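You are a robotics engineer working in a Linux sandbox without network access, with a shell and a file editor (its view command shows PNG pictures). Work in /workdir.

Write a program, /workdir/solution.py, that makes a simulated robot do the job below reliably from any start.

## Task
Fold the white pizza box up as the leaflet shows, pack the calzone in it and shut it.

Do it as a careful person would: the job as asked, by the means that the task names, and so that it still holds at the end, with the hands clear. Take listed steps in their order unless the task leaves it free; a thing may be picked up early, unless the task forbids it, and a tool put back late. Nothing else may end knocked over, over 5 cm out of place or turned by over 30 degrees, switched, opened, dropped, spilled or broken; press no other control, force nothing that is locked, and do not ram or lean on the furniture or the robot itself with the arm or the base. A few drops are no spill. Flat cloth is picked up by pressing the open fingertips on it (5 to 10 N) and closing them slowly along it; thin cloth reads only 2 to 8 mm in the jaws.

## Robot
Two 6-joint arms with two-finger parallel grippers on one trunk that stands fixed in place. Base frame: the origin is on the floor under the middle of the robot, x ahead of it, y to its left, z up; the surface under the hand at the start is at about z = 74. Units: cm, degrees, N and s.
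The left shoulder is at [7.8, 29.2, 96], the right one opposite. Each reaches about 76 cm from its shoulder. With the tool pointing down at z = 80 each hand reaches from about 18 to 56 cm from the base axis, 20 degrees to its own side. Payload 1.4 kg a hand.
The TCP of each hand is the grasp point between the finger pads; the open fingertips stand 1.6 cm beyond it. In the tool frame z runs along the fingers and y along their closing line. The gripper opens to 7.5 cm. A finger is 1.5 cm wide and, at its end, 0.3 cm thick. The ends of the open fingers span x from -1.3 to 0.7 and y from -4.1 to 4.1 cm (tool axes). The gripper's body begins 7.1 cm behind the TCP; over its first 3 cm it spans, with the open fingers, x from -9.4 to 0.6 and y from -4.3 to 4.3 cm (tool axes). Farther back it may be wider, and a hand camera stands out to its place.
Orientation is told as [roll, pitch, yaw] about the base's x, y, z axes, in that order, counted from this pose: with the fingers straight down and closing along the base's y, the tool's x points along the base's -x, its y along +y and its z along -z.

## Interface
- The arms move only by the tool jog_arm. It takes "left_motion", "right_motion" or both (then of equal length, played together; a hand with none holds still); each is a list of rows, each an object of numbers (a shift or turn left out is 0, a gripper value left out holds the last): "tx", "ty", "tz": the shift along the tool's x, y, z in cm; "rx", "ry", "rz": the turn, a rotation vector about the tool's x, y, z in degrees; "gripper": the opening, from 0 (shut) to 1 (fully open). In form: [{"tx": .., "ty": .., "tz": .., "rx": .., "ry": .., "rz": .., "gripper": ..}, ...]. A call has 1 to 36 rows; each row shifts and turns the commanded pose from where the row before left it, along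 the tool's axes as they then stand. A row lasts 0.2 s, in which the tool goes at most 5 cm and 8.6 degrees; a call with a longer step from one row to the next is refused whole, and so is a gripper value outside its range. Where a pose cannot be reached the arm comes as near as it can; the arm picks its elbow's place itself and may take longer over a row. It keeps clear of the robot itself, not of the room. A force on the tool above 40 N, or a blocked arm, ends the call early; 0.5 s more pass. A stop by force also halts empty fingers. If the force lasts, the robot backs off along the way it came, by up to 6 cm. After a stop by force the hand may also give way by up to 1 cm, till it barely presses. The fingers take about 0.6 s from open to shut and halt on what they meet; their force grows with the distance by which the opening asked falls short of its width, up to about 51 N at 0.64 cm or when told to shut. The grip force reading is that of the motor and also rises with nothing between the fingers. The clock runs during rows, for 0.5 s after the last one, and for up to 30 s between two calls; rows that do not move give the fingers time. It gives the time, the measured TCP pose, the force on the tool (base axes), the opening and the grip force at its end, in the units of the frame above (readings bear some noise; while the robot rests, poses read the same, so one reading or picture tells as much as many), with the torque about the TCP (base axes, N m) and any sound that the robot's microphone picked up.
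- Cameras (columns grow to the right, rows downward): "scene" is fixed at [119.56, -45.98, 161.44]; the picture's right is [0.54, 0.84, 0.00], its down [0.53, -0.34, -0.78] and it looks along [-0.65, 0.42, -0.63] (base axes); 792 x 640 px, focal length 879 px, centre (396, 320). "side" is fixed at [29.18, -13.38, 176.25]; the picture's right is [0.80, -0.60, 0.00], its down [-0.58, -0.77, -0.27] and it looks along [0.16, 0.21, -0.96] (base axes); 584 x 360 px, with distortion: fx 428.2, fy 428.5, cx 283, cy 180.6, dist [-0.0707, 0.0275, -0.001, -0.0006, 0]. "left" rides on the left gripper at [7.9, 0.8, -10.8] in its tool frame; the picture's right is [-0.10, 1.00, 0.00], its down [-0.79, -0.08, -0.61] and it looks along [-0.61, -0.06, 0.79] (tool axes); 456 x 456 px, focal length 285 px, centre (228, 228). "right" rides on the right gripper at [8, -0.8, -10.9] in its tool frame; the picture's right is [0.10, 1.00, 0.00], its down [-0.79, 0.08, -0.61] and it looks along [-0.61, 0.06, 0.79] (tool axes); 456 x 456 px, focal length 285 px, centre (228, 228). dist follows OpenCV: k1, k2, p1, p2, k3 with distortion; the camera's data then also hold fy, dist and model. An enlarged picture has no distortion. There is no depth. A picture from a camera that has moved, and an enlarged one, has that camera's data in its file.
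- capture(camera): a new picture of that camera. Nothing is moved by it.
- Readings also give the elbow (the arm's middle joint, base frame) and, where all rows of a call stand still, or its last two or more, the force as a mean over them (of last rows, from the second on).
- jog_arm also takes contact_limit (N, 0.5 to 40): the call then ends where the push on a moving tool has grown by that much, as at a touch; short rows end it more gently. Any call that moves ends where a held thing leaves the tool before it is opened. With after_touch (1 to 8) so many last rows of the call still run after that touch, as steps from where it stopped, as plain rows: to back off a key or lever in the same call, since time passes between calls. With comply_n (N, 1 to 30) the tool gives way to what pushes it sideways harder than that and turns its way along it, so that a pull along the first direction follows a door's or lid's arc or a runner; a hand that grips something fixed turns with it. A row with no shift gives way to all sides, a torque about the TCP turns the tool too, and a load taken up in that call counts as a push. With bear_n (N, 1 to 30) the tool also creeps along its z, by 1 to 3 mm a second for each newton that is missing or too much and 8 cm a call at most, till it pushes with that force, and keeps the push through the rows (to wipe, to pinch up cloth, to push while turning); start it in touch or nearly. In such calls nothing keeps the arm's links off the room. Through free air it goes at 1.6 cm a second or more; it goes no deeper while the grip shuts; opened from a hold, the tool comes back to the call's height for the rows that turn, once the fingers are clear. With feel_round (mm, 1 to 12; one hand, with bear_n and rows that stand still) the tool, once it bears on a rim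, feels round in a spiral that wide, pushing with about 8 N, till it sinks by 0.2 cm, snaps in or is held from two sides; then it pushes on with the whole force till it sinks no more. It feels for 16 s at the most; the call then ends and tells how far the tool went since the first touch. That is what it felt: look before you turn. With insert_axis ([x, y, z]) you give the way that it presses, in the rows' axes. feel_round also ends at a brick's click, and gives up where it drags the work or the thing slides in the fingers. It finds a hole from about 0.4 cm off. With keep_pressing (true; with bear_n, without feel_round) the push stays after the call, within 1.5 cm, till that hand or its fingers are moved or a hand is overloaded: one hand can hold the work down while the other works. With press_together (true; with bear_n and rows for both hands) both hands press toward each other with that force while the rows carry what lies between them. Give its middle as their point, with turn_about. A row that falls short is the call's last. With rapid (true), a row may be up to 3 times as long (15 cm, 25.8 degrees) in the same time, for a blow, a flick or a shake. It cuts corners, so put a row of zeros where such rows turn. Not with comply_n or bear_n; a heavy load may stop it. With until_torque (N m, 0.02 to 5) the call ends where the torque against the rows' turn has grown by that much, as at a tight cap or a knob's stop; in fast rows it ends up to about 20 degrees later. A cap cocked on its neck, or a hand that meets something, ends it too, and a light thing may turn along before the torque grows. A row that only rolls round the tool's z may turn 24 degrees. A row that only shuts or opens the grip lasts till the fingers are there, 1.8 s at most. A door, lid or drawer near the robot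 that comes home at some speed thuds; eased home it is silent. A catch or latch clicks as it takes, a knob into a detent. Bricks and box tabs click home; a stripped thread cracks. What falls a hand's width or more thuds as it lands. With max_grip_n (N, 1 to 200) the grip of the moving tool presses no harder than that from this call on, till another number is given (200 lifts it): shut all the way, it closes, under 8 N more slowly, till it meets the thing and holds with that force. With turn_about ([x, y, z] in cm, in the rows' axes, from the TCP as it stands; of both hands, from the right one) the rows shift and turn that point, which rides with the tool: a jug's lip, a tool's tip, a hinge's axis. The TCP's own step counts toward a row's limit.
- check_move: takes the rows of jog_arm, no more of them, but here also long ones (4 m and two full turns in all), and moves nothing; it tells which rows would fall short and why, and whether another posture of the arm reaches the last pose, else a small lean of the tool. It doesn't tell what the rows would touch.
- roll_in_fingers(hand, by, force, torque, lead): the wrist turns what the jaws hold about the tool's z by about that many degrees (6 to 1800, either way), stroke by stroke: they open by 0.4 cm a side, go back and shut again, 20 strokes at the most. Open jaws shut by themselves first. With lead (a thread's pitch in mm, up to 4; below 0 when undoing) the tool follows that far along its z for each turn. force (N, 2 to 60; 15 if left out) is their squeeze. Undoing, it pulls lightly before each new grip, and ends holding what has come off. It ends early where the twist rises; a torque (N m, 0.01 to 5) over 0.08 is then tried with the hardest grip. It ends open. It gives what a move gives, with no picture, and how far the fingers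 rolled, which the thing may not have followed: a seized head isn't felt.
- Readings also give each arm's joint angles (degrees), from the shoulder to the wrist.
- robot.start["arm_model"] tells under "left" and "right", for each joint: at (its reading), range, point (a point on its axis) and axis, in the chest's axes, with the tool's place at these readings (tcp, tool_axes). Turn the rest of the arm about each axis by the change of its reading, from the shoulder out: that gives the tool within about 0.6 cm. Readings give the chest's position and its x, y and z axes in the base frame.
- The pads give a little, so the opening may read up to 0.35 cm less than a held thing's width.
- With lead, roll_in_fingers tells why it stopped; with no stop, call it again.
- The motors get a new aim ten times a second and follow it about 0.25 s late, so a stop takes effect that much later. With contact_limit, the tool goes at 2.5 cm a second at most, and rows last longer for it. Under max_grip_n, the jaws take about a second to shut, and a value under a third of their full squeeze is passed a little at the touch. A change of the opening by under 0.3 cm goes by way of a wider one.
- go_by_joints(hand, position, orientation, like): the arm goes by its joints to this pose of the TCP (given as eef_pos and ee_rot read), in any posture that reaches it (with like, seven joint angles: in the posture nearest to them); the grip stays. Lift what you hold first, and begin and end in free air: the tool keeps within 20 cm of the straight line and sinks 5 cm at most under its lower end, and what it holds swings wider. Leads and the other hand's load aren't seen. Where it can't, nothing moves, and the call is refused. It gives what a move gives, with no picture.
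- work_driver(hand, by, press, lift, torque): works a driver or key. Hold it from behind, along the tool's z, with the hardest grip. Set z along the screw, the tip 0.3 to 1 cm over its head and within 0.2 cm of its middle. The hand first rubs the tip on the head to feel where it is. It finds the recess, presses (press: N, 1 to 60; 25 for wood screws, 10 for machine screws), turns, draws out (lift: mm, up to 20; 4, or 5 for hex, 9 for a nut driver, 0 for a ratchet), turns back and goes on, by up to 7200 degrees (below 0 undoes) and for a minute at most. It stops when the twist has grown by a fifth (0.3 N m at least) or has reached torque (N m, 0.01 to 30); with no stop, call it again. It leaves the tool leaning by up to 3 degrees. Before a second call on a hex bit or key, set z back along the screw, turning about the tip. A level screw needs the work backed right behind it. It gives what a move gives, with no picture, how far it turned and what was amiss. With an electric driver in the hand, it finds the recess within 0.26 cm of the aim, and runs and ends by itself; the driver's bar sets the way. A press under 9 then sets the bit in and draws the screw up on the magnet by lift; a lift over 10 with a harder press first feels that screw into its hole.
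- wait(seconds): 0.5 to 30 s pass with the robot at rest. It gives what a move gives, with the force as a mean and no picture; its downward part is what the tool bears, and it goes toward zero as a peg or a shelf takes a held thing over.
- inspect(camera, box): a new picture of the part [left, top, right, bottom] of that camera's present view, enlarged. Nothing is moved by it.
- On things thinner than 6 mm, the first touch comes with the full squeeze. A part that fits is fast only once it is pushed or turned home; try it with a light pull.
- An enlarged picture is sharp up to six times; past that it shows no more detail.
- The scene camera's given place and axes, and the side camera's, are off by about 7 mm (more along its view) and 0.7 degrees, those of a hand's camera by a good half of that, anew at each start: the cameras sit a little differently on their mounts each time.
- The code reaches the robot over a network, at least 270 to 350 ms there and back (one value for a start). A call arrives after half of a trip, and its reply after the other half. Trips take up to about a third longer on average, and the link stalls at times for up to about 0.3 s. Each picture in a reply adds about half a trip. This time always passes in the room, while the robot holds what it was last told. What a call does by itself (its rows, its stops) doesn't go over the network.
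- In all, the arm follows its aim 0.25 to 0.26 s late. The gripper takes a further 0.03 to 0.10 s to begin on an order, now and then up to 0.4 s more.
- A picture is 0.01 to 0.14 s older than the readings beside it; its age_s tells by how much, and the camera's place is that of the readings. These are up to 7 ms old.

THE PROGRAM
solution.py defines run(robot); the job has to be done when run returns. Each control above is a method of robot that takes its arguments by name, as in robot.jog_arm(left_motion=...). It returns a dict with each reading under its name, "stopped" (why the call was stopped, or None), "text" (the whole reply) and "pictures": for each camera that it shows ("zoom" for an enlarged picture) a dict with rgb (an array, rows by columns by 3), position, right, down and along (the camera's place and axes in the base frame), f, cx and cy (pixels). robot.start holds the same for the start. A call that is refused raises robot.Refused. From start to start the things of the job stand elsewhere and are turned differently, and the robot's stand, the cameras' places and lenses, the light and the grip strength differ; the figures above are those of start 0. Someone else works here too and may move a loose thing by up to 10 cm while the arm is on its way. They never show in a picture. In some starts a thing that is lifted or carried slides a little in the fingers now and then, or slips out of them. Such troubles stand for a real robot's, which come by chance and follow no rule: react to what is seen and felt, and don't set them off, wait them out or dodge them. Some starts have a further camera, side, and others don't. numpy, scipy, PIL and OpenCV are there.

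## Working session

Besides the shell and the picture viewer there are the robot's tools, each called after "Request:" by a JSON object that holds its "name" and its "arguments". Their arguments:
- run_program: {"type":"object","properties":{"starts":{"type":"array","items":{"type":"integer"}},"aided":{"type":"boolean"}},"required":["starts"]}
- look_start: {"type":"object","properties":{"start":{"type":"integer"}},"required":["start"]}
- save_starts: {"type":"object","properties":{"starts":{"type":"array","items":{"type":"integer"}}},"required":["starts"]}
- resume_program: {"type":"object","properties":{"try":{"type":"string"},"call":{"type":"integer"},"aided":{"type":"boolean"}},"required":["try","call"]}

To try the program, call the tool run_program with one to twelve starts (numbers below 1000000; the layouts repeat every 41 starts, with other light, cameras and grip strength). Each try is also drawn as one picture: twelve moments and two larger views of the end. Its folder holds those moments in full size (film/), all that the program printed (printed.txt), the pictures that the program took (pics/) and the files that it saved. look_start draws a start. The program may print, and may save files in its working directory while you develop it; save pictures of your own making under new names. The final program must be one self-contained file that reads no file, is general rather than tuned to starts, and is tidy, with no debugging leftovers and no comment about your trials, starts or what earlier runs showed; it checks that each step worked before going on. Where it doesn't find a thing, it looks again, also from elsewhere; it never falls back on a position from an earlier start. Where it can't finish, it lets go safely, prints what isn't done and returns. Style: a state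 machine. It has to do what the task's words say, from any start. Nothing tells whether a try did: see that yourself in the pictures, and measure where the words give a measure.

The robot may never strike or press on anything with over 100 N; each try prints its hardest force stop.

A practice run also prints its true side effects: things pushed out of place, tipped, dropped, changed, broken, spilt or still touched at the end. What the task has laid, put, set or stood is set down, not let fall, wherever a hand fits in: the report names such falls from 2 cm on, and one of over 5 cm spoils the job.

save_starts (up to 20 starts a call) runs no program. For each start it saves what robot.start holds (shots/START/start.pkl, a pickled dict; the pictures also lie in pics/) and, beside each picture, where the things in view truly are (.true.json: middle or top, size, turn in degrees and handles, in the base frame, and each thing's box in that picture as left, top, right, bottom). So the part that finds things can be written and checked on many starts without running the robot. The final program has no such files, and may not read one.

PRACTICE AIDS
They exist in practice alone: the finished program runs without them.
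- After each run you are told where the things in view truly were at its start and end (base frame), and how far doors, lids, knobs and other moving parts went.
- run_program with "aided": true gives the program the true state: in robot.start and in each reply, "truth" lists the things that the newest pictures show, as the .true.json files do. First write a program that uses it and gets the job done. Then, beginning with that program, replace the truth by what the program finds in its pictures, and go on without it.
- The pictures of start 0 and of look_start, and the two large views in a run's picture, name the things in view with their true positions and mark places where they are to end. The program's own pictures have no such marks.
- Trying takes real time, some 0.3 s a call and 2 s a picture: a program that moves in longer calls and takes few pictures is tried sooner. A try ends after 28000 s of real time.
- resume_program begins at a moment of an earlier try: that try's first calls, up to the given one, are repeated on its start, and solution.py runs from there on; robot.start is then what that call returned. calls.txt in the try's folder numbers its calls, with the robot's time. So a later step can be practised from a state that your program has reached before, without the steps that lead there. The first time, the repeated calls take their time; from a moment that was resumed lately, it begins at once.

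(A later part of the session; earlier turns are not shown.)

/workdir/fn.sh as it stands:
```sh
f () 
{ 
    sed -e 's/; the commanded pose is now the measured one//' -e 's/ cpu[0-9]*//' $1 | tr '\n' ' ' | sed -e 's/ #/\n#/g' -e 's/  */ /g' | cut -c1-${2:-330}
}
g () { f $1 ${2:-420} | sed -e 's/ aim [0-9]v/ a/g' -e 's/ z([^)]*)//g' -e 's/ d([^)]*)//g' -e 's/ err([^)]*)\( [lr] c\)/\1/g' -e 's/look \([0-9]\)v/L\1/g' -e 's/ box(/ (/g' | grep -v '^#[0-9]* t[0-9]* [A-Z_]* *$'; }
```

```bash
cd /workdir; . ./fn.sh; for s in 165 175 179 181 182 184 185; do echo == $s; g runs/089_start$s/log.txt 330 | awk '/SHUT_LID/{f=1} f' | head -4; done; echo; g runs/089_start172/log.txt 400 | tail -4;  g runs/089_start173/log.txt 500 | tail -9
```

```text
== 165
#707 t1380 SHUT_LID a Ellw+4 r c0.3 a l c0.7 L7 Ebw+28 El+20 Elf+67 Erlw-7 Erbe+7 BAD (41.2 0.9 11.8) bw=52 l=52 lf=19 rbe=88
#811 t1496 SHUT_LID a Ebw+28 El+20 Elf+67 Erlw-7 Erbe+7 BAD r c0.6 Trouble while shutting the lid: the box is not as it was
#816 t1501 RECOVER L9 err(-0.4 4.6 3.0) Ebw+17 El+13 Elf+67 Erlw-7 Erbe+5 BAD (41.2 0.9 11.8) bw=63 l=59 Trouble while getting clear and finding the box again: the box is not to be seen
#829 t1527 RECOVER L6 Ebw+18 El+13 Elf+67 Erlw-7 Erbe+5 BAD (41.8 -3.8 8.6) 
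== 175
#734 t1470 SHUT_LID a r c0.7 a l c0.7 L7 Ebw+32 El+11 Elf+5 Ellw-6 Elbe-97 Erbe+32 BAD (44.6 -0.6 19.4) bw=55 l=54 lf=1 rbe=89 Trouble while shutting the lid: the box is not to be seen
#850 t1614 RECOVER L5 El-6 Elf+4 Ellw-6 Elbe-8 Erbe-7 (44.7 -0.5 18.8) bw=55
#856 t1642 SHUT_LID a El-6 Elf+4 Ellw-6 Elbe-8 Erbe-7 r c0.5 a El-6 Ellw-6 Elbe-8 Erbe-7 l c0.8 Trouble while shutting the lid: a wing has caught on a side wall
#880 t1674 RECOVER L4 err(-0.0 0.2 1.1) Ebw-15 El-4 Ellw-6 Elbe-9 Erbe-7 BAD (45.3 -1.2 16.4) bw=68 l=50 rlw=91
== 179
#821 t1597 SHUT_LID a l c1.8 a r c1.6 L9 err(2.0 0.2 -8.7) Ebw+77 El-21 Elf+14 BAD (50.4 6.0 171.6) bw=36 l=54 lf=72 lbe=90 Trouble while shutting the lid: the box is not to be seen
#936 t1747 RECOVER L6 Elf+12 BAD (48.4 5.7 179.9) bw=36
#942 t1747 SHUT_LID a Elf+12 BAD l c0.6 a Elf+23 BAD r c1.2 Trouble while shutting the lid: a wing has caught on a side wall
#974 t1814 RECOVER L4 Ebw-9 El-18 Elf+24 Erlw-6 BAD (48.3 6.6 177.7) bw=72 l=51 lf=60 llw=88 lbe=93
== 181
#751 t1453 SHUT_LID a r c0.6 a l c1.0 L4 Ellw-8 (28.9 -8.1 6.8) bw=85 l=68 lf=3
#843 t1549 SHUT_LID goal (28.9 -2.1 -5.2) 3s Trouble while shutting the lid: the arms cannot move the box from there
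#843 t1549 RECOVER L4 Ellw-8 (28.9 -8.1 6.8) 
#847 t1549 SHUT_LID goal (28.9 -0.1 -1.2) 3s Trouble while shutting the lid: the arms cannot move the box from there
== 182
#788 t1611 SHUT_LID goal (47.1 3.0 31.4) 11s carry a err(-2.4 -4.5 -4.5) Ebw-5 BAD r c0.2 Trouble while shutting the lid: the box is not as it was
#793 t1629 RECOVER L6 (57.2 3.3 55.9) bw=19
#799 t1629 SHUT_LID goal (43.2 9.3 23.9) 11s carry a l c1.1 L4 (43.4 8.6 24.6) a r c0.3 a l c1.4 L9 Ebw+38 El+43 Elf+91 Erbe+4 BAD (44.3 9.1 13.7) bw=37 l=40 lf=-5 llw=89 rbe=89
#929 t1826 SHUT_LID a Ebw+38 El+43 Elf+91 Erbe+4 BAD r c1.0 Trouble while shutting the lid: the box is not as it was
== 184
#760 t1476 SHUT_LID goal (45.8 -7.5 33.3) 2s carry a r c0.0 L4 err(0.6 0.2 -0.3) (45.8 -7.7 33.8) a r c0.6 a l c1.3 L8 err(-0.5 -1.0 12.9) Ebw+
#878 t1633 SHUT_LID a err(-0.5 -1.0 12.9) Ebw+29 El+54 Elf-4 Ellw-5 Erlw-7 Erbe+8 BAD r c0.4 Trouble while shutting the lid: the box is not as it was
#883 t1638 RECOVER L9 err(-0.7 -0.8 14.8) Ebw+36 El+55 Elf-4 Ellw-5 Erlw-7 Erbe+8 BAD (47.9 -8.3 10.4) bw=33 Trouble while getting clear and finding the box again: the box is not to be seen
#895 t1658 RECOVER L9 err(2.1 -0.7 2.2) Ebw+34 El+54 Elf-4 Ellw+10 Erlw-7 Erbe+8 BAD (47.9 -8.3 10.4) llw=80 Trouble while getting clear and finding the box again: the box is not to be seen STOPPED END t1684 calls 908 pics 376 
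== 185
#869 t1648 SHUT_LID a r c1.6 a l c1.3 L7 El+16 Ellw-10 Elbe+4 Erlw-4 BAD (49.6 8.6 7.2) bw=85 l=52 lf=51 lbe=88
#978 t1772 SHUT_LID goal (43.6 2.6 -16.8) 22s Trouble while shutting the lid: the arms cannot move the box from there
#978 t1772 RECOVER L6 Ebw+36 El+16 Ellw-12 BAD (49.5 8.6 7.4) bw=52 rbe=89
#986 t1810 SHUT_LID Trouble while shutting the lid: there is no place for the box where the arms reach it

#0 t0 SURVEY calibrate box (31.9 8.2 23.9) leaf [ 40.15 47. -27.26] board [59.8 -9.5 65.62] edge None
#8 t7 CALIBRATE Traceback (most recent call last): File "/workdir/dev.py", line 96, in go try: s.run(state) ~~~~~^^^^^^^ File "/workdir/core.py", line 2118, in run following = getattr(self, state)() File "/workdir/dev.py", line 46, in g r=f() File "/workdir/core.py", line 2176, in calibrate self.edge = find_edge([view.without(map(self.box.outline, NAMES), self.things) for view in views], self.box,
#497 t956 FOLD_EARS goal (50.0 14.3 14.8) 1s carry a l c0.1 L4 (50.1 14.4 15.8) ls=84 a l c0.4 a r c1.5 L5 (50.2 14.4 15.8) ls=73 lfe=88
#538 t1043 FOLD_EARS goal (40.2 20.4 -28.2) 3s carry a l c0.0 L4 (40.0 20.3 -27.8) ls=84 goal (46.0 20.3 -39.8) 3s carry a l c0.0 L4 (46.0 20.2 -39.3) a l c0.3 a r c1.9 L4 (45.9 20.1 -39.3) rs=76 rfe=89
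#585 t1141 SQUARE_SIDES a l c0.0 L4 (46.1 20.1 -39.3) ls=84
#595 t1161 SQUARE_SIDES a l c0.1 L4 (46.4 20.0 -40.2) rs=87
#604 t1178 RAISE_FRONT goal (46.4 14.0 -28.2) 2s carry a l c0.0 L4 (46.4 14.4 -28.2) a l c0.0 a r c0.7 L4 Efw-5 Eiw+8 (46.5 14.3 -28.1) fw=49
#638 t1244 ROLL_FRONT a Efw-4 Eiw+8 l c0.9 a err(0.3 0.0 -0.0) Eiw+8 r c0.2 L4 Eiw+4 (46.5 14.4 -28.0) fw=52 wt=5 iw=37
#683 t1298 ROLL_FRONT a l c1.0 a r c0.3 L4 Eiw+4 (46.6 14.5 -27.6) fw=52 iw=57
#737 t1366 ROLL_FRONT a l c0.9 a r c0.3 L4 (46.6 14.5 -27.5) fw=52
#783 t1428 ROLL_FRONT a l c1.0 a r c0.3 L4 (46.6 14.5 -27.3) fw=52 STOPPED END t1489 calls 829 pics 318 
```

```bash
cd /workdir && for s in 165 175; do echo == $s; grep shut_lid runs/089_start$s*/trace.txt | head -42 | tail -28 | cut -d' ' -f3- | sed -e 's/ rot([^)]*)//g' -e 's/ w0.00//g' -e 's/goal//g' | cut -c1-200; done
```

```text
== 165
l (-0.0 2.1 17.4) lag(0.0 0.0 -0.1) f(0 -1 -1) | l30 b(-0.1 -0.0 0.4) 
l (-0.0 0.0 15.9) lag(-0.0 -0.0 -0.2) f(-0 -1 -1) | l39 b(-0.1 -0.0 0.4) 
l (-0.0 -1.6 14.2) lag(-0.0 0.0 -0.3) f(0 -1 -1) | l49 b(-0.1 -0.0 0.4) 
l (-0.0 -3.2 11.8) lag(0.0 0.1 -0.2) f(-0 -1 -1) | l62 b(-0.1 -0.0 0.4) 
l (-0.0 -3.2 11.8) lag(-0.0 0.1 -0.2) f(-0 -1 -1) r (-0.2 -11.4 6.9) lag(0.3 -0.0 0.9) f(0 0 0) | b(-0.1 -0.0 0.4) 
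l (-0.0 -3.2 11.8) lag(-0.1 0.1 -0.1) f(0 -0 -1) r (-0.2 -11.4 6.9) lag(0.1 0.1 0.2) f(-0 -1 2) | b(-0.1 -0.0 0.4) 
l (-0.0 -3.2 11.8) lag(-0.1 0.1 -0.1) f(-0 -1 -1) r (-0.2 -9.7 6.9) lag(0.2 -0.0 0.4) f(0 1 0) | b(-0.1 -0.0 0.4) 
l (-0.0 -3.2 11.8) lag(-0.1 0.0 -0.1) f(-0 -1 -1) r (-0.2 -8.5 6.9) lag(0.2 0.8 0.6) f(0 2 0) | lf61 b(-0.1 -0.0 0.4) 
l (-0.0 -3.2 11.8) lag(-0.1 -0.1 -0.1) f(-0 -1 -1) r (-0.2 -8.5 6.9) lag(0.2 0.6 0.6) f(0 3 1) | b(-0.1 -0.0 0.7) 
l (-0.0 -3.2 11.8) lag(-0.0 -0.1 -0.1) f(-0 -1 -2) r (-0.2 -8.5 6.9) lag(0.2 0.5 0.5) f(0 4 1) | bw88 l64 b(-0.1 -0.0 0.7) 
l (-0.0 -3.3 11.6) lag(-0.0 -0.2 -0.3) f(0 -1 -1) r (-0.2 -7.5 6.9) lag(0.3 1.3 1.1) f(0 2 0) | lf72 b(-0.0 -0.1 0.7) 
l (-0.0 -3.3 11.6) lag(-0.0 -0.2 -0.4) f(0 -2 -2) r (-0.2 -7.5 6.9) lag(0.2 1.1 1.1) f(0 4 2) | lf74 b(-0.0 -0.1 0.7) 
l (-0.0 -3.3 11.6) lag(-0.1 -0.2 -0.5) f(0 -3 -3) r (-0.2 -7.5 6.9) lag(0.2 1.0 1.1) f(0 4 2) | b(-0.0 -0.1 0.7) 
l (-0.0 -3.7 10.8) lag(-0.1 -0.6 -1.2) f(-0 -0 -1) r (-0.2 -7.7 6.8) lag(0.2 1.0 1.2) f(0 2 0) | b(-0.0 -0.1 0.7) 
l (-0.0 -3.7 10.8) lag(-0.0 -0.5 -1.2) f(0 -3 -3) r (-0.2 -7.7 6.8) lag(0.2 1.0 1.1) f(-0 3 2) | b(-0.0 -0.1 0.7) 
l (-0.0 -3.7 10.8) lag(-0.1 -0.4 -1.2) f(0 -3 -3) r (-0.2 -7.7 6.8) lag(0.2 1.1 1.1) f(-0 3 3) | bw90 l62 b(-0.0 -0.1 0.7) 
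l (-0.0 -4.0 9.9) lag(-0.1 -0.6 -1.9) f(0 -0 -1) r (-0.2 -7.7 6.7) lag(0.2 1.2 1.2) f(0 2 0) | b(-0.0 -0.1 0.7) 
l (-0.0 -4.0 9.9) lag(-0.1 -0.6 -1.8) f(0 -2 -3) r (-0.2 -7.7 6.7) lag(0.2 1.2 1.2) f(-0 3 2) | b(-0.0 -0.1 0.7) 
l (-0.0 -4.0 9.9) lag(-0.1 -0.6 -1.8) f(0 -2 -3) r (-0.2 -7.7 6.7) lag(0.2 1.2 1.2) f(-0 4 2) | b(-0.0 -0.1 0.7) 
l (-0.0 -4.2 9.2) lag(-0.1 -0.6 -2.2) f(0 -0 -1) r (-0.2 -7.9 6.6) lag(0.2 1.4 1.3) f(0 2 0) | lf68 b(-0.0 -0.1 0.7) 
l (-0.0 -4.2 9.2) lag(-0.1 -0.6 -2.0) f(0 -2 -3) r (-0.2 -7.9 6.6) lag(0.1 1.4 1.2) f(-0 4 2) | l64 b(-0.0 -0.1 0.4) 
l (-0.0 -4.2 9.2) lag(-0.1 -0.6 -2.1) f(0 -2 -3) r (-0.2 -7.9 6.6) lag(0.2 1.4 1.3) f(-0 4 2) | b(-0.0 -0.1 0.4) 
l (-0.0 -4.4 8.3) lag(-0.1 -0.7 -1.8) f(-0 -0 -1) r (-0.2 -8.2 6.6) lag(0.2 2.3 2.0) f(0 1 0) | bw86 l74 lf45 b(-0.0 -0.1 0.7) 
l (-0.0 -4.4 8.3) lag(-0.1 -0.6 -1.5) f(0 -2 -3) r (-0.2 -8.2 6.6) lag(0.1 2.3 1.9) f(-0 3 2) | lf41 rbe89 b(-0.0 -0.1 0.8) 
l (-0.0 -4.4 8.3) lag(-0.1 -0.7 -1.4) f(0 -2 -3) r (-0.2 -8.2 6.6) lag(0.1 2.3 2.0) f(-0 4 2) | b(-0.0 -0.1 0.8) 
l (-0.0 -4.5 7.9) lag(-0.2 -0.2 -0.7) f(-0 -0 -1) r (-0.2 -11.1 7.2) lag(0.4 1.0 2.0) f(0 0 0) | bw89 l79 lf24 b(-0.0 -0.1 0.8) 
l (-0.0 -4.6 7.0) lag(-0.2 0.1 -0.6) f(0 -0 -1) r (-0.2 -12.6 8.0) lag(0.3 0.7 1.6) f(0 0 0) | l82 lf7 b(-0.1 -0.2 0.8) 
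l (-0.0 -4.7 6.0) lag(-0.2 -0.2 0.2) f(0 -0 -6) r (-0.2 -13.6 10.0) lag(0.2 0.2 0.9) f(0 0 0) | l89 lf5 b(-0.0 -0.1 0.8) 
== 175
l (-0.2 4.4 18.5) lag(-0.1 -0.1 -0.5) f(0 -1 -0) | l18 b(-0.1 -0.2 -0.0) 
l (-0.2 2.2 17.4) lag(-0.0 -0.1 -0.5) f(-0 -1 -1) | l28 b(-0.1 -0.2 -0.0) 
l (-0.2 0.1 16.0) lag(-0.1 -0.0 -0.5) f(0 -1 -1) | l39 b(-0.1 -0.2 -0.0) 
l (-0.2 0.1 16.0) lag(-0.2 0.2 -0.4) f(0 -2 -2) | b(-0.1 -0.2 -0.0) 
l (-0.2 -1.7 14.2) lag(-0.1 -0.0 -0.7) f(-0 -1 -1) | l48 b(-0.1 -0.2 -0.0) 
l (-0.2 -1.7 14.2) lag(-0.1 0.1 -0.4) f(0 -2 -3) | l50 b(-0.1 -0.2 -0.0) 
l (-0.2 -3.3 11.7) lag(-0.1 -0.1 -0.6) f(0 -1 -1) | l61 b(-0.1 -0.2 -0.0) 
l (-0.2 -3.3 11.7) lag(-0.1 0.1 -0.4) f(0 -2 -3) | b(-0.1 -0.2 -0.0) 
l (-0.2 -3.3 11.7) lag(-0.2 0.1 -0.4) f(0 -1 -1) r (-0.4 -11.4 6.8) lag(0.3 -0.3 0.9) f(0 0 0) | b(-0.1 -0.2 -0.0) 
l (-0.2 -3.3 11.7) lag(-0.1 0.1 -0.4) f(-0 -1 -2) r (-0.4 -11.4 6.8) lag(0.1 -0.2 0.3) f(-0 -1 2) | b(-0.1 -0.2 -0.0) 
l (-0.2 -3.3 11.7) lag(-0.1 0.0 -0.4) f(0 -1 -1) r (-0.4 -9.7 6.8) lag(0.3 -0.6 0.6) f(0 1 0) | b(-0.1 -0.2 -0.0) 
l (-0.2 -3.3 11.7) lag(-0.1 0.1 -0.4) f(-0 -1 -2) r (-0.4 -9.7 6.8) lag(0.3 -0.4 0.5) f(-0 -0 2) | b(-0.1 -0.2 -0.0) 
l (-0.2 -3.3 11.7) lag(0.0 0.1 -0.3) f(0 -2 -3) r (-0.4 -9.7 6.8) lag(0.2 -0.2 0.2) f(-1 -1 2) | lf52 b(-0.1 -0.2 -0.0) 
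l (-0.2 -3.3 11.7) lag(-0.1 0.0 -0.4) f(0 -1 -1) r (-0.4 -8.5 6.8) lag(0.1 0.3 0.8) f(0 2 0) | lf64 b(-0.1 -0.2 -0.0) 
l (-0.2 -3.3 11.7) lag(-0.0 -0.0 -0.4) f(0 -1 -2) r (-0.4 -8.5 6.8) lag(0.1 0.2 0.9) f(-0 2 2) | b(-0.1 -0.2 -0.0) 
l (-0.2 -3.3 11.7) lag(-0.1 -0.0 -0.4) f(0 -2 -3) r (-0.4 -8.5 6.8) lag(0.1 0.2 0.7) f(-1 2 3) | b(-0.1 -0.2 -0.0) 
l (-0.2 -3.4 11.5) lag(-0.1 -0.2 -0.7) f(0 -1 -1) r (-0.4 -7.5 6.8) lag(0.1 0.8 1.2) f(0 2 0) | lf73 b(-0.1 -0.2 -0.2) 
l (-0.2 -3.4 11.5) lag(-0.1 -0.2 -0.7) f(0 -3 -3) r (-0.4 -7.5 6.8) lag(0.1 0.7 1.2) f(-0 3 2) | b(-0.1 -0.2 -0.2) 
l (-0.2 -3.4 11.5) lag(-0.1 -0.2 -0.7) f(0 -3 -3) r (-0.4 -7.5 6.8) lag(0.1 0.8 1.2) f(-1 3 3) | b(-0.1 -0.2 -0.2) 
l (-0.2 -3.7 10.7) lag(-0.0 -0.5 -1.5) f(-0 -0 -1) r (-0.4 -7.7 6.7) lag(0.2 0.7 1.2) f(0 2 0) | b(-0.1 -0.2 -0.2) 
l (-0.2 -3.7 10.7) lag(-0.1 -0.5 -1.5) f(0 -3 -3) r (-0.4 -7.7 6.7) lag(0.2 0.7 1.1) f(-0 2 2) | b(-0.1 -0.2 -0.5) 
l (-0.2 -3.7 10.7) lag(-0.1 -0.4 -1.5) f(0 -3 -3) r (-0.4 -7.7 6.7) lag(0.1 0.7 1.1) f(-1 3 3) | b(-0.1 -0.2 -0.5) 
l (-0.2 -4.0 9.8) lag(-0.1 -0.5 -2.1) f(-0 -0 -1) r (-0.4 -7.8 6.6) lag(0.1 0.9 1.1) f(0 2 0) | b(-0.0 -0.4 -0.7) 
l (-0.2 -4.0 9.8) lag(-0.2 -0.5 -2.1) f(0 -3 -3) r (-0.4 -7.8 6.6) lag(0.1 0.9 1.0) f(-0 3 2) | b(0.1 -0.4 -1.0) 
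l (-0.2 -4.0 9.8) lag(-0.2 -0.4 -2.2) f(0 -3 -3) r (-0.4 -7.8 6.6) lag(0.1 0.8 1.0) f(-0 3 3) | b(0.1 -0.4 -1.0) 
l (-0.2 -4.3 9.2) lag(-0.3 -0.4 -2.7) f(-0 -0 -1) r (-0.4 -8.0 6.5) lag(0.1 1.0 1.0) f(0 2 0) | b(0.2 -0.7 -1.4) 
l (-0.2 -4.3 9.2) lag(-0.3 -0.4 -2.6) f(0 -2 -3) r (-0.4 -8.0 6.5) lag(0.0 0.9 0.9) f(-0 3 2) | b(0.2 -0.7 -1.4) 
l (-0.2 -4.3 9.2) lag(-0.3 -0.4 -2.6) f(0 -2 -3) r (-0.4 -8.0 6.5) lag(0.0 0.9 0.9) f(-1 4 3) | b(0.2 -0.7 -1.4) 
```

```bash
cd /workdir && T(){ grep shut_lid runs/089_start$1*/trace.txt | awk '/ [lr] goal.* [lr] goal/{f=1} f' | head -$2 | cut -d' ' -f3- | sed -e 's/ rot([^)]*)//g' -e 's/ w0.00//g' -e 's/goal//g' -e 's/ f([^)]*)//g' | awk '{k=$2 $3 $4 $9 $10 $11} k!=p&&NR>1{print l} {p=k; n=index($0,"|"); x=substr($0,n+1); sub(/ b\(.*/,"",x); if(k!=q)a=""; q=k; a=a x; b=$0; sub(/.* b\(/,"b(",b); l=substr($0,1,n) a " " b} END{print l}' | cut -c1-170; }; for s in 179 181 182 184 185 180; do echo == $s; T $s 30; done
```

```text
== 179
r (-3.0 -3.2 11.8) lag(-0.0 -0.0 0.2) l (0.1 -11.6 6.9) lag(0.0 -0.3 0.4) | b(-0.0 0.0 1.5) 
r (-3.0 -3.2 11.8) lag(0.1 -0.0 0.1) l (0.1 -10.1 6.9) lag(-0.0 -0.3 0.1) | lf62 lf59 b(-0.0 0.0 2.4) 
r (-3.0 -3.2 11.8) lag(0.1 -0.1 0.0) l (0.1 -8.7 6.9) lag(-0.3 -0.3 0.8) | lf72 b(-0.3 0.4 6.4) 
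r (-3.0 -3.3 11.6) lag(0.5 0.0 -0.2) l (0.1 -7.6 6.9) lag(-0.5 -0.3 0.8) | lf77 b(-1.4 0.7 15.5) 
r (-3.0 -3.7 10.8) lag(0.9 0.2 -0.7) l (0.1 -7.7 6.8) lag(-0.6 -0.1 0.8) | l63 lf71 b(-2.3 0.5 20.9) 
r (-3.0 -4.0 9.9) lag(1.1 0.4 -1.3) l (0.1 -7.7 6.7) lag(-0.6 -0.1 0.8) | lf66 l65 lf63 b(-3.0 0.4 26.6) 
r (-3.0 -4.2 9.2) lag(1.3 0.5 -1.5) l (0.1 -7.9 6.6) lag(-0.7 -0.2 0.8) | lf59 lf56 l67 b(-3.7 0.3 29.7) 
r (-3.0 -4.4 8.3) lag(1.6 0.5 -1.2) l (0.1 -8.2 6.6) lag(-1.0 -0.2 1.3) | l72 lf41 lf36 l74 lf35 b(-4.4 0.6 32.9) tilt1 
r (-3.0 -4.5 7.9) lag(1.5 0.5 -0.9) l (0.1 -11.1 7.2) lag(-0.2 -0.4 0.5) | l76 lf46 b(-4.5 0.4 32.3) 
r (-3.0 -4.6 6.9) lag(0.7 0.0 0.1) l (0.1 -12.6 8.0) lag(0.0 -0.3 -0.1) | l84 lf48 b(-4.5 0.5 32.6) 
r (-3.0 -4.7 6.0) lag(0.6 -0.1 0.0) l (0.1 -13.6 10.0) lag(0.1 -0.2 0.1) | l87 lf29 b(-4.5 0.5 32.6) 
r (-3.0 -4.7 13.0) lag(0.4 -0.3 0.6) l (0.1 -13.6 12.0) lag(-0.1 -0.2 0.8) | bw85 l70 lf48 lbe90 b(-4.3 1.2 33.9) 
l (-0.0 -12.9 3.2) lag(0.2 0.0 -0.3) | bw36 l54 lf72 rbe90 b(0.1 -0.0 0.0) 
l (-0.0 -10.0 3.2) lag(-0.1 0.2 0.1) | b(0.1 -0.0 0.0) 
r (3.0 17.4 17.2) lag(-0.1 0.1 -0.4) | bw39 l49 lf60 b(0.1 -0.0 0.2) 
== 181
l (-0.1 -3.2 11.7) lag(0.1 -0.1 -0.2) r (-0.4 -11.3 6.8) lag(0.1 -0.3 0.3) | b(0.1 -0.2 0.7) 
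l (-0.1 -3.2 11.7) lag(0.1 -0.1 -0.2) r (-0.4 -9.6 6.8) lag(0.0 -0.3 0.0) | b(0.1 -0.2 0.7) 
l (-0.1 -3.2 11.7) lag(0.1 -0.2 -0.2) r (-0.4 -8.4 6.8) lag(0.0 0.1 0.5) | lf71 b(0.1 -0.2 0.7) 
l (-0.1 -3.3 11.5) lag(0.1 -0.3 -0.6) r (-0.4 -7.4 6.8) lag(-0.0 0.3 0.7) | lf78 lf86 b(0.1 -0.2 0.7) 
l (-0.1 -3.7 10.6) lag(0.1 -0.3 -0.7) r (-0.4 -7.6 6.7) lag(0.0 0.3 0.7) | lf89 l65 lf94 b(0.1 -0.2 0.7) 
l (-0.1 -4.0 9.7) lag(0.0 -0.3 -1.4) r (-0.4 -7.8 6.6) lag(-0.1 0.5 0.8) | b(0.1 -0.5 0.7) 
l (-0.1 -4.2 9.1) lag(-0.0 -0.3 -2.0) r (-0.4 -8.0 6.5) lag(-0.1 0.4 0.7) | b(0.1 -0.6 1.0) 
l (-0.1 -4.4 8.2) lag(0.0 -0.2 -2.8) r (-0.4 -8.3 6.5) lag(-0.1 0.5 0.7) | b(0.2 -1.0 0.7) 
l (-0.1 -4.5 7.7) lag(-0.0 0.7 -2.3) r (-0.4 -11.2 7.1) lag(-0.1 0.8 1.1) | bw86 l75 lf57 b(0.2 -2.1 0.7) 
l (-0.1 -4.6 6.8) lag(-0.0 0.8 -1.7) r (-0.4 -12.7 7.9) lag(-0.0 0.6 1.2) | l81 lf10 b(0.2 -1.7 0.4) 
l (-0.1 -4.7 5.9) lag(0.1 -0.2 0.0) r (-0.4 -13.7 9.9) lag(0.2 -0.0 0.5) | bw88 l92 lf-12 rbe90 b(0.0 -0.6 -0.2) 
l (-0.1 -4.7 12.9) lag(0.1 -0.2 0.3) r (-0.4 -13.7 11.9) lag(0.2 -0.1 0.5) | bw85 l69 lf3 b(-0.1 -0.4 -0.6) 
== 182
l (3.0 -3.1 11.7) lag(-0.0 0.2 0.0) r (-0.4 -11.7 6.9) lag(-0.0 -0.1 0.2) | b(1.3 -0.0 -11.1) 
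l (3.0 -3.1 11.7) lag(-0.0 0.1 -0.1) r (-0.4 -9.9 6.9) lag(0.1 -0.4 0.3) | b(1.3 -0.0 -11.1) 
l (3.0 -3.1 11.7) lag(-0.0 0.1 0.0) r (-0.4 -8.8 6.9) lag(0.2 -0.7 0.1) | b(1.3 -0.0 -11.1) 
l (3.0 -3.2 11.5) lag(0.0 0.1 -0.2) r (-0.4 -7.8 6.9) lag(0.2 -0.4 0.2) | lf-10 b(1.3 -0.0 -11.1) 
l (3.0 -3.6 10.6) lag(0.1 0.1 -0.1) r (-0.4 -8.1 6.8) lag(0.3 -0.3 0.3) | l65 lf-20 lf-23 l67 b(1.3 -0.0 -11.1) 
l (3.0 -3.9 9.7) lag(0.2 0.1 -0.1) r (-0.4 -8.2 6.7) lag(0.3 -0.1 0.3) | l69 lf-31 l71 b(1.3 -0.2 -11.1) 
l (3.0 -4.1 9.0) lag(0.1 0.1 -0.1) r (-0.4 -8.4 6.6) lag(0.4 -0.2 0.4) | lf-35 l74 lf-41 b(1.3 -0.2 -11.1) 
l (3.0 -4.4 8.1) lag(0.1 0.1 -0.2) r (-0.4 -8.7 6.6) lag(0.4 -0.1 0.5) | lf-45 l77 b(1.3 -0.2 -11.1) 
l (3.0 -4.4 7.6) lag(0.1 0.1 -0.6) r (-0.4 -11.6 7.2) lag(0.3 -0.2 0.7) | lf-14 b(1.3 -0.2 -11.1) 
l (3.0 -4.6 6.7) lag(0.1 0.1 -0.5) r (-0.4 -13.1 8.0) lag(0.2 -0.2 0.7) | l82 lf-9 b(1.3 -0.2 -11.1) 
l (3.0 -4.6 5.7) lag(0.4 -0.3 0.0) r (-0.4 -14.1 10.0) lag(0.2 -0.3 0.9) | l88 lf-7 llw89 b(1.3 -0.0 -11.1) 
l (3.0 -4.6 12.7) lag(0.1 -0.0 0.3) r (-0.4 -14.1 12.0) lag(0.1 -0.2 0.8) | bw85 l69 lf-5 rbe90 b(1.3 -0.0 -10.8) 
r (-0.1 -12.9 3.2) lag(-0.1 0.0 -0.2) | bw10 l42 lf38 b(0.8 -0.3 0.2) 
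r (-0.1 -10.0 3.2) lag(0.2 -0.1 0.6) | b(0.8 -0.3 0.2) 
l (3.1 29.2 10.3) lag(-0.1 -0.0 0.1) | b(0.1 -0.4 0.0) 
l (3.1 26.2 10.3) lag(0.2 -0.1 0.2) | b(0.1 -0.4 0.0) 
== 184
l (3.0 -3.1 11.7) lag(-0.2 -0.2 0.2) r (-0.6 -11.0 6.8) lag(-0.1 -0.1 0.4) | b(-0.6 0.3 0.1) 
l (3.0 -3.1 11.7) lag(-0.0 -0.2 0.2) r (-0.6 -9.2 6.8) lag(0.1 0.1 0.6) | lf68 b(-0.5 0.4 -0.6) 
l (3.0 -3.1 11.7) lag(-0.1 -0.2 0.1) r (-0.6 -8.1 6.8) lag(0.4 0.0 1.1) | lf81 b(-0.4 0.6 -2.7) 
l (3.0 -3.2 11.5) lag(-0.4 -0.2 -0.2) r (-0.6 -7.0 6.8) lag(0.5 0.3 1.2) | lf84 lf88 b(0.1 0.7 -7.3) 
l (3.0 -3.6 10.7) lag(-0.8 0.2 -1.2) r (-0.6 -7.3 6.7) lag(0.5 0.1 1.0) | lf90 b(0.8 0.2 -13.2) tilt1 
l (3.0 -3.9 9.8) lag(-0.9 0.4 -2.0) r (-0.6 -7.4 6.6) lag(0.5 0.2 1.0) | b(1.2 -0.1 -15.7) 
l (3.0 -4.1 9.2) lag(-1.1 0.5 -2.6) r (-0.6 -7.6 6.5) lag(0.5 0.1 0.9) | b(1.5 -0.4 -18.4) 
l (3.0 -4.3 8.3) lag(-1.4 1.1 -3.5) r (-0.6 -7.9 6.5) lag(0.5 0.1 0.9) | b(2.2 -1.0 -22.5) 
l (3.0 -4.4 7.8) lag(-1.4 0.9 -2.7) r (-0.6 -10.8 7.1) lag(0.7 -0.2 1.2) | iw94 bw87 l75 lf49 b(2.2 -1.0 -22.2) 
l (3.0 -4.6 6.9) lag(-1.3 1.1 -2.3) r (-0.7 -12.3 7.9) lag(0.9 -0.3 1.5) | l82 lf13 rbe93 b(2.2 -1.0 -21.9) 
l (3.0 -4.6 6.0) lag(-0.8 0.4 -0.6) r (-0.7 -13.3 9.9) lag(0.2 -0.5 1.5) | l92 lf-24 rbe90 b(1.8 -0.4 -22.2) 
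l (3.0 -4.6 13.0) lag(-0.1 -0.3 0.7) r (-0.7 -13.3 11.9) lag(0.2 -0.3 1.4) | bw85 l72 lf-5 b(1.6 0.0 -23.1) 
== 185
l (3.0 -3.1 11.7) lag(0.1 0.0 0.1) r (-0.1 -11.6 6.8) lag(-0.0 -0.1 0.2) | l63 b(-0.0 0.1 -0.2) 
l (3.0 -3.1 11.7) lag(-0.0 -0.0 0.1) r (-0.1 -10.0 6.8) lag(0.1 -0.1 0.3) | lf64 lf60 b(-0.0 0.1 -0.4) 
l (3.0 -3.1 11.7) lag(-0.0 -0.1 -0.1) r (-0.1 -8.7 6.8) lag(0.4 -0.1 0.7) | lf72 b(0.3 0.5 -4.0) 
l (3.0 -3.2 11.5) lag(-0.5 0.1 -0.3) r (-0.1 -7.6 6.8) lag(0.6 -0.1 1.0) | wt89 lf79 b(1.3 0.7 -12.2) 
l (3.0 -3.6 10.7) lag(-0.8 0.1 -0.9) r (-0.1 -7.7 6.7) lag(0.6 -0.1 1.0) | lf76 b(2.0 0.7 -16.7) 
l (3.0 -3.9 9.8) lag(-1.3 0.4 -1.6) r (-0.1 -7.7 6.6) lag(0.6 0.0 0.9) | lf73 lf70 b(2.9 0.4 -22.4) 
l (3.0 -4.1 9.2) lag(-1.4 0.4 -1.9) r (-0.1 -7.9 6.5) lag(0.7 -0.0 0.9) | l64 lf67 b(3.2 0.2 -24.9) 
l (3.0 -4.4 8.3) lag(-1.9 0.5 -1.4) r (-0.1 -8.2 6.5) lag(0.9 0.1 1.1) | l67 lf60 bw86 l73 lf50 l76 lf35 rbe90 b(4.3 0.3 -29.7) 
l (3.0 -4.4 7.8) lag(-1.4 0.6 -1.1) r (-0.1 -11.1 7.1) lag(0.5 -0.4 0.7) | bw90 lf42 b(4.3 0.3 -29.4) 
l (3.0 -4.6 6.9) lag(-0.7 0.3 -0.3) r (-0.1 -12.6 7.9) lag(-0.1 -0.2 0.3) | l83 lf50 b(4.2 0.3 -29.4) 
l (3.0 -4.6 6.0) lag(-0.5 -0.1 -0.2) r (-0.1 -13.6 9.9) lag(0.1 -0.6 0.9) | l87 lf33 b(4.2 0.3 -29.4) 
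l (3.0 -4.6 13.0) lag(-0.0 -0.1 0.6) r (-0.1 -13.6 11.9) lag(0.0 -0.4 0.9) | bw85 l70 lf50 b(3.9 0.9 -31.0) 
== 180
l (-0.0 -3.3 11.9) lag(0.3 0.1 0.1) r (-0.2 -11.5 6.9) lag(0.2 -0.2 0.1) | b(-0.2 0.0 0.4) 
l (-0.0 -3.3 11.9) lag(0.3 0.0 0.1) r (-0.2 -9.8 6.9) lag(0.3 -0.0 0.4) | lf62 b(-0.2 0.0 0.4) 
l (-0.0 -3.3 11.9) lag(0.3 -0.0 -0.1) r (-0.2 -8.6 6.9) lag(0.2 0.2 0.7) | lf80 b(-0.1 -0.0 0.4) 
l (-0.0 -3.4 11.7) lag(0.3 -0.0 -0.4) r (-0.2 -7.5 6.9) lag(0.2 0.3 0.8) | lf93 lf97 l63 b(-0.1 -0.2 0.4) 
l (-0.0 -3.7 10.8) lag(0.2 0.4 -1.3) r (-0.2 -7.6 6.8) lag(0.2 0.3 0.8) | lf105 lf107 b(0.1 -1.1 -0.3) 
l (-0.0 -4.1 9.9) lag(0.1 0.6 -1.0) r (-0.2 -7.7 6.7) lag(0.2 -0.1 0.6) | l68 lf121 b(0.0 -1.3 -0.5) 
l (-0.0 -4.3 9.3) lag(0.2 0.4 -0.9) r (-0.2 -7.9 6.6) lag(0.2 -0.0 0.6) | l71 bw86 l79 rbe90 b(-0.0 -1.1 -0.8) 
l (-0.0 -4.5 8.4) lag(0.1 0.2 -0.5) r (-0.2 -8.2 6.6) lag(0.1 0.1 0.6) | l80 lf118 l82 b(-0.0 -1.0 -1.2) 
l (-0.0 -4.6 7.9) lag(0.2 0.2 -0.4) r (-0.2 -11.1 7.2) lag(0.4 -0.2 0.5) | l85 lf92 b(-0.0 -1.0 -1.2) 
l (-0.0 -4.7 7.0) lag(0.2 0.2 -0.4) r (-0.2 -12.6 8.0) lag(0.2 -0.2 0.3) | l89 lf90 b(-0.0 -1.0 -1.2) 
l (-0.0 -4.8 6.1) lag(0.3 -0.1 0.3) r (-0.2 -13.6 10.0) lag(0.3 -0.4 0.7) | bw89 l93 lf87 b(-0.1 -0.7 -1.2) 
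l (-0.0 -4.8 13.1) lag(0.3 -0.1 0.7) r (-0.2 -13.6 12.0) lag(0.2 -0.3 0.7) | lf85 rs90 b(-0.1 -0.5 -1.2) 
```

```bash
cd /workdir && tail -12 runs/089_start172/log.txt | cut -c1-200; grep roll_front runs/089_start173*/trace.txt | head -22 | cut -d' ' -f3- | cut -c1-170
```

```text
    following = getattr(self, state)()
  File "/workdir/dev.py", line 46, in g
    r=f()
  File "/workdir/core.py", line 2176, in calibrate
    self.edge = find_edge([view.without(map(self.box.outline, NAMES), self.things) for view in views], self.box, self.leaflet[2] + 90)
                ~~~~~~~~~^^^^^^^^^^^^^^^^^^^^^^^^^^^^^^^^^^^^^^^^^^^^^^^^^^^^^^^^^^^^^^^^^^^^^^^^^^^^^^^^^^^^^^^^^^^^^^^^^^^^^^^^^^^^^
  File "/workdir/core.py", line 1820, in find_edge
    profile = np.bincount(lines, steps) / (np.bincount(lines) + 12)
              ~~~~~~~~~~~^^^^^^^^^^^^^^
ValueError: 'list' argument must have no negative elements

END t97 cpu9 calls 41 pics 22
l goal(0.0 5.0 3.5) lag(-0.4 -0.2 -0.5) rot(-1 0 0) f(0 0 0) w0.00 | fw49 wt1 lfe88 lbe93 rs87 rfe89 rbe94 b(-0.1 0.0 0.1) 
l goal(0.0 5.0 0.5) lag(0.3 -0.0 0.5) rot(-0 -0 0) f(0 0 -16) w0.00 | b(-0.1 0.0 0.1) 
r goal(5.0 -17.7 8.3) lag(0.2 0.2 0.0) rot(0 0 -0) f(0 0 0) w4.03 | b(-0.3 -0.2 0.0) 
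r goal(5.0 -15.5 6.6) lag(-0.2 -0.0 -0.1) rot(0 0 -0) f(0 0 0) w4.03 | fw55 iw26 b(-0.3 -0.2 0.0) 
r goal(5.0 -10.9 6.9) lag(-0.2 -0.4 -0.4) rot(-0 1 -0) f(0 1 0) w4.03 | fw87 iw28 b(-0.3 -0.2 0.0) 
r goal(5.0 -10.9 6.9) lag(-0.2 -0.4 -0.4) rot(-0 0 0) f(-0 1 0) w4.03 | b(-0.3 -0.2 0.0) 
r goal(5.0 -10.9 6.9) lag(-0.2 -0.3 -0.5) rot(-0 1 0) f(-1 0 0) w4.03 | b(-0.3 -0.2 0.0) 
r goal(5.0 -8.9 6.7) lag(-0.1 0.3 -0.0) rot(1 0 0) f(-1 0 -0) w4.03 | fw90 wt8 iw40 lfe90 b(-0.3 -0.2 0.0) 
r goal(5.0 -7.5 5.7) lag(-0.3 -0.4 -0.9) rot(-1 1 0) f(0 3 -1) w4.03 | wt13 iw52 rfe94 b(-0.3 -0.2 0.0) 
r goal(5.0 -7.5 5.7) lag(-0.3 -0.4 -0.9) rot(-1 1 0) f(1 3 -3) w4.03 | b(-0.3 -0.2 0.0) 
r goal(5.0 -7.5 5.7) lag(-0.4 -0.4 -0.8) rot(-0 1 0) f(1 3 -4) w4.07 | b(-0.3 -0.2 0.0) 
r goal(5.0 -7.5 4.7) lag(-0.3 -0.6 -1.7) rot(-2 2 0) f(0 3 -3) w4.07 | wt15 iw55 lfe95 rfe99 b(-0.3 -0.2 0.0) 
r goal(5.0 -7.5 4.7) lag(-0.7 -0.5 -1.7) rot(-1 3 0) f(1 3 -6) w4.07 | rfe101 b(-0.3 -0.2 0.0) 
r goal(5.0 -7.5 4.7) lag(-0.8 -0.5 -1.7) rot(-1 3 1) f(2 3 -9) w4.07 | lfe97 b(-0.3 -0.2 0.0) 
r goal(5.0 -7.7 3.9) lag(-0.8 -0.7 -2.3) rot(-1 4 0) f(0 3 -3) w3.40 | iw63 lfe100 rfe106 b(-0.3 -0.2 0.0) 
r goal(5.0 -7.7 3.9) lag(-0.8 -0.7 -2.1) rot(-1 3 0) f(1 3 -7) w3.40 | b(-0.3 -0.2 0.0) 
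r goal(5.0 -7.7 3.9) lag(-1.1 -0.5 -2.0) rot(-1 4 1) f(1 3 -10) w3.40 | b(-0.3 -0.2 0.0) 
r goal(6.0 -7.2 13.6) lag(-0.1 -0.1 0.6) rot(1 1 0) f(0 0 0) w5.40 | fw52 wt5 iw37 lfe88 rfe89 b(-0.3 -0.2 0.0) 
l goal(0.0 5.0 3.5) lag(-0.2 -0.2 -0.6) rot(-0 0 0) f(0 0 0) w0.00 | b(-0.0 0.2 0.0) 
l goal(0.0 5.0 0.5) lag(0.3 -0.1 0.5) rot(-1 -1 0) f(0 0 -16) w0.00 | b(-0.0 0.2 0.0) 
r goal(5.0 -16.8 9.0) lag(0.1 0.0 0.1) rot(0 0 0) f(0 0 0) w4.11 | b(-0.3 -0.1 -0.2) 
r goal(5.0 -14.7 6.9) lag(-0.1 0.1 0.1) rot(-0 0 -0) f(0 0 0) w4.11 | b(-0.3 -0.1 -0.2) 
```

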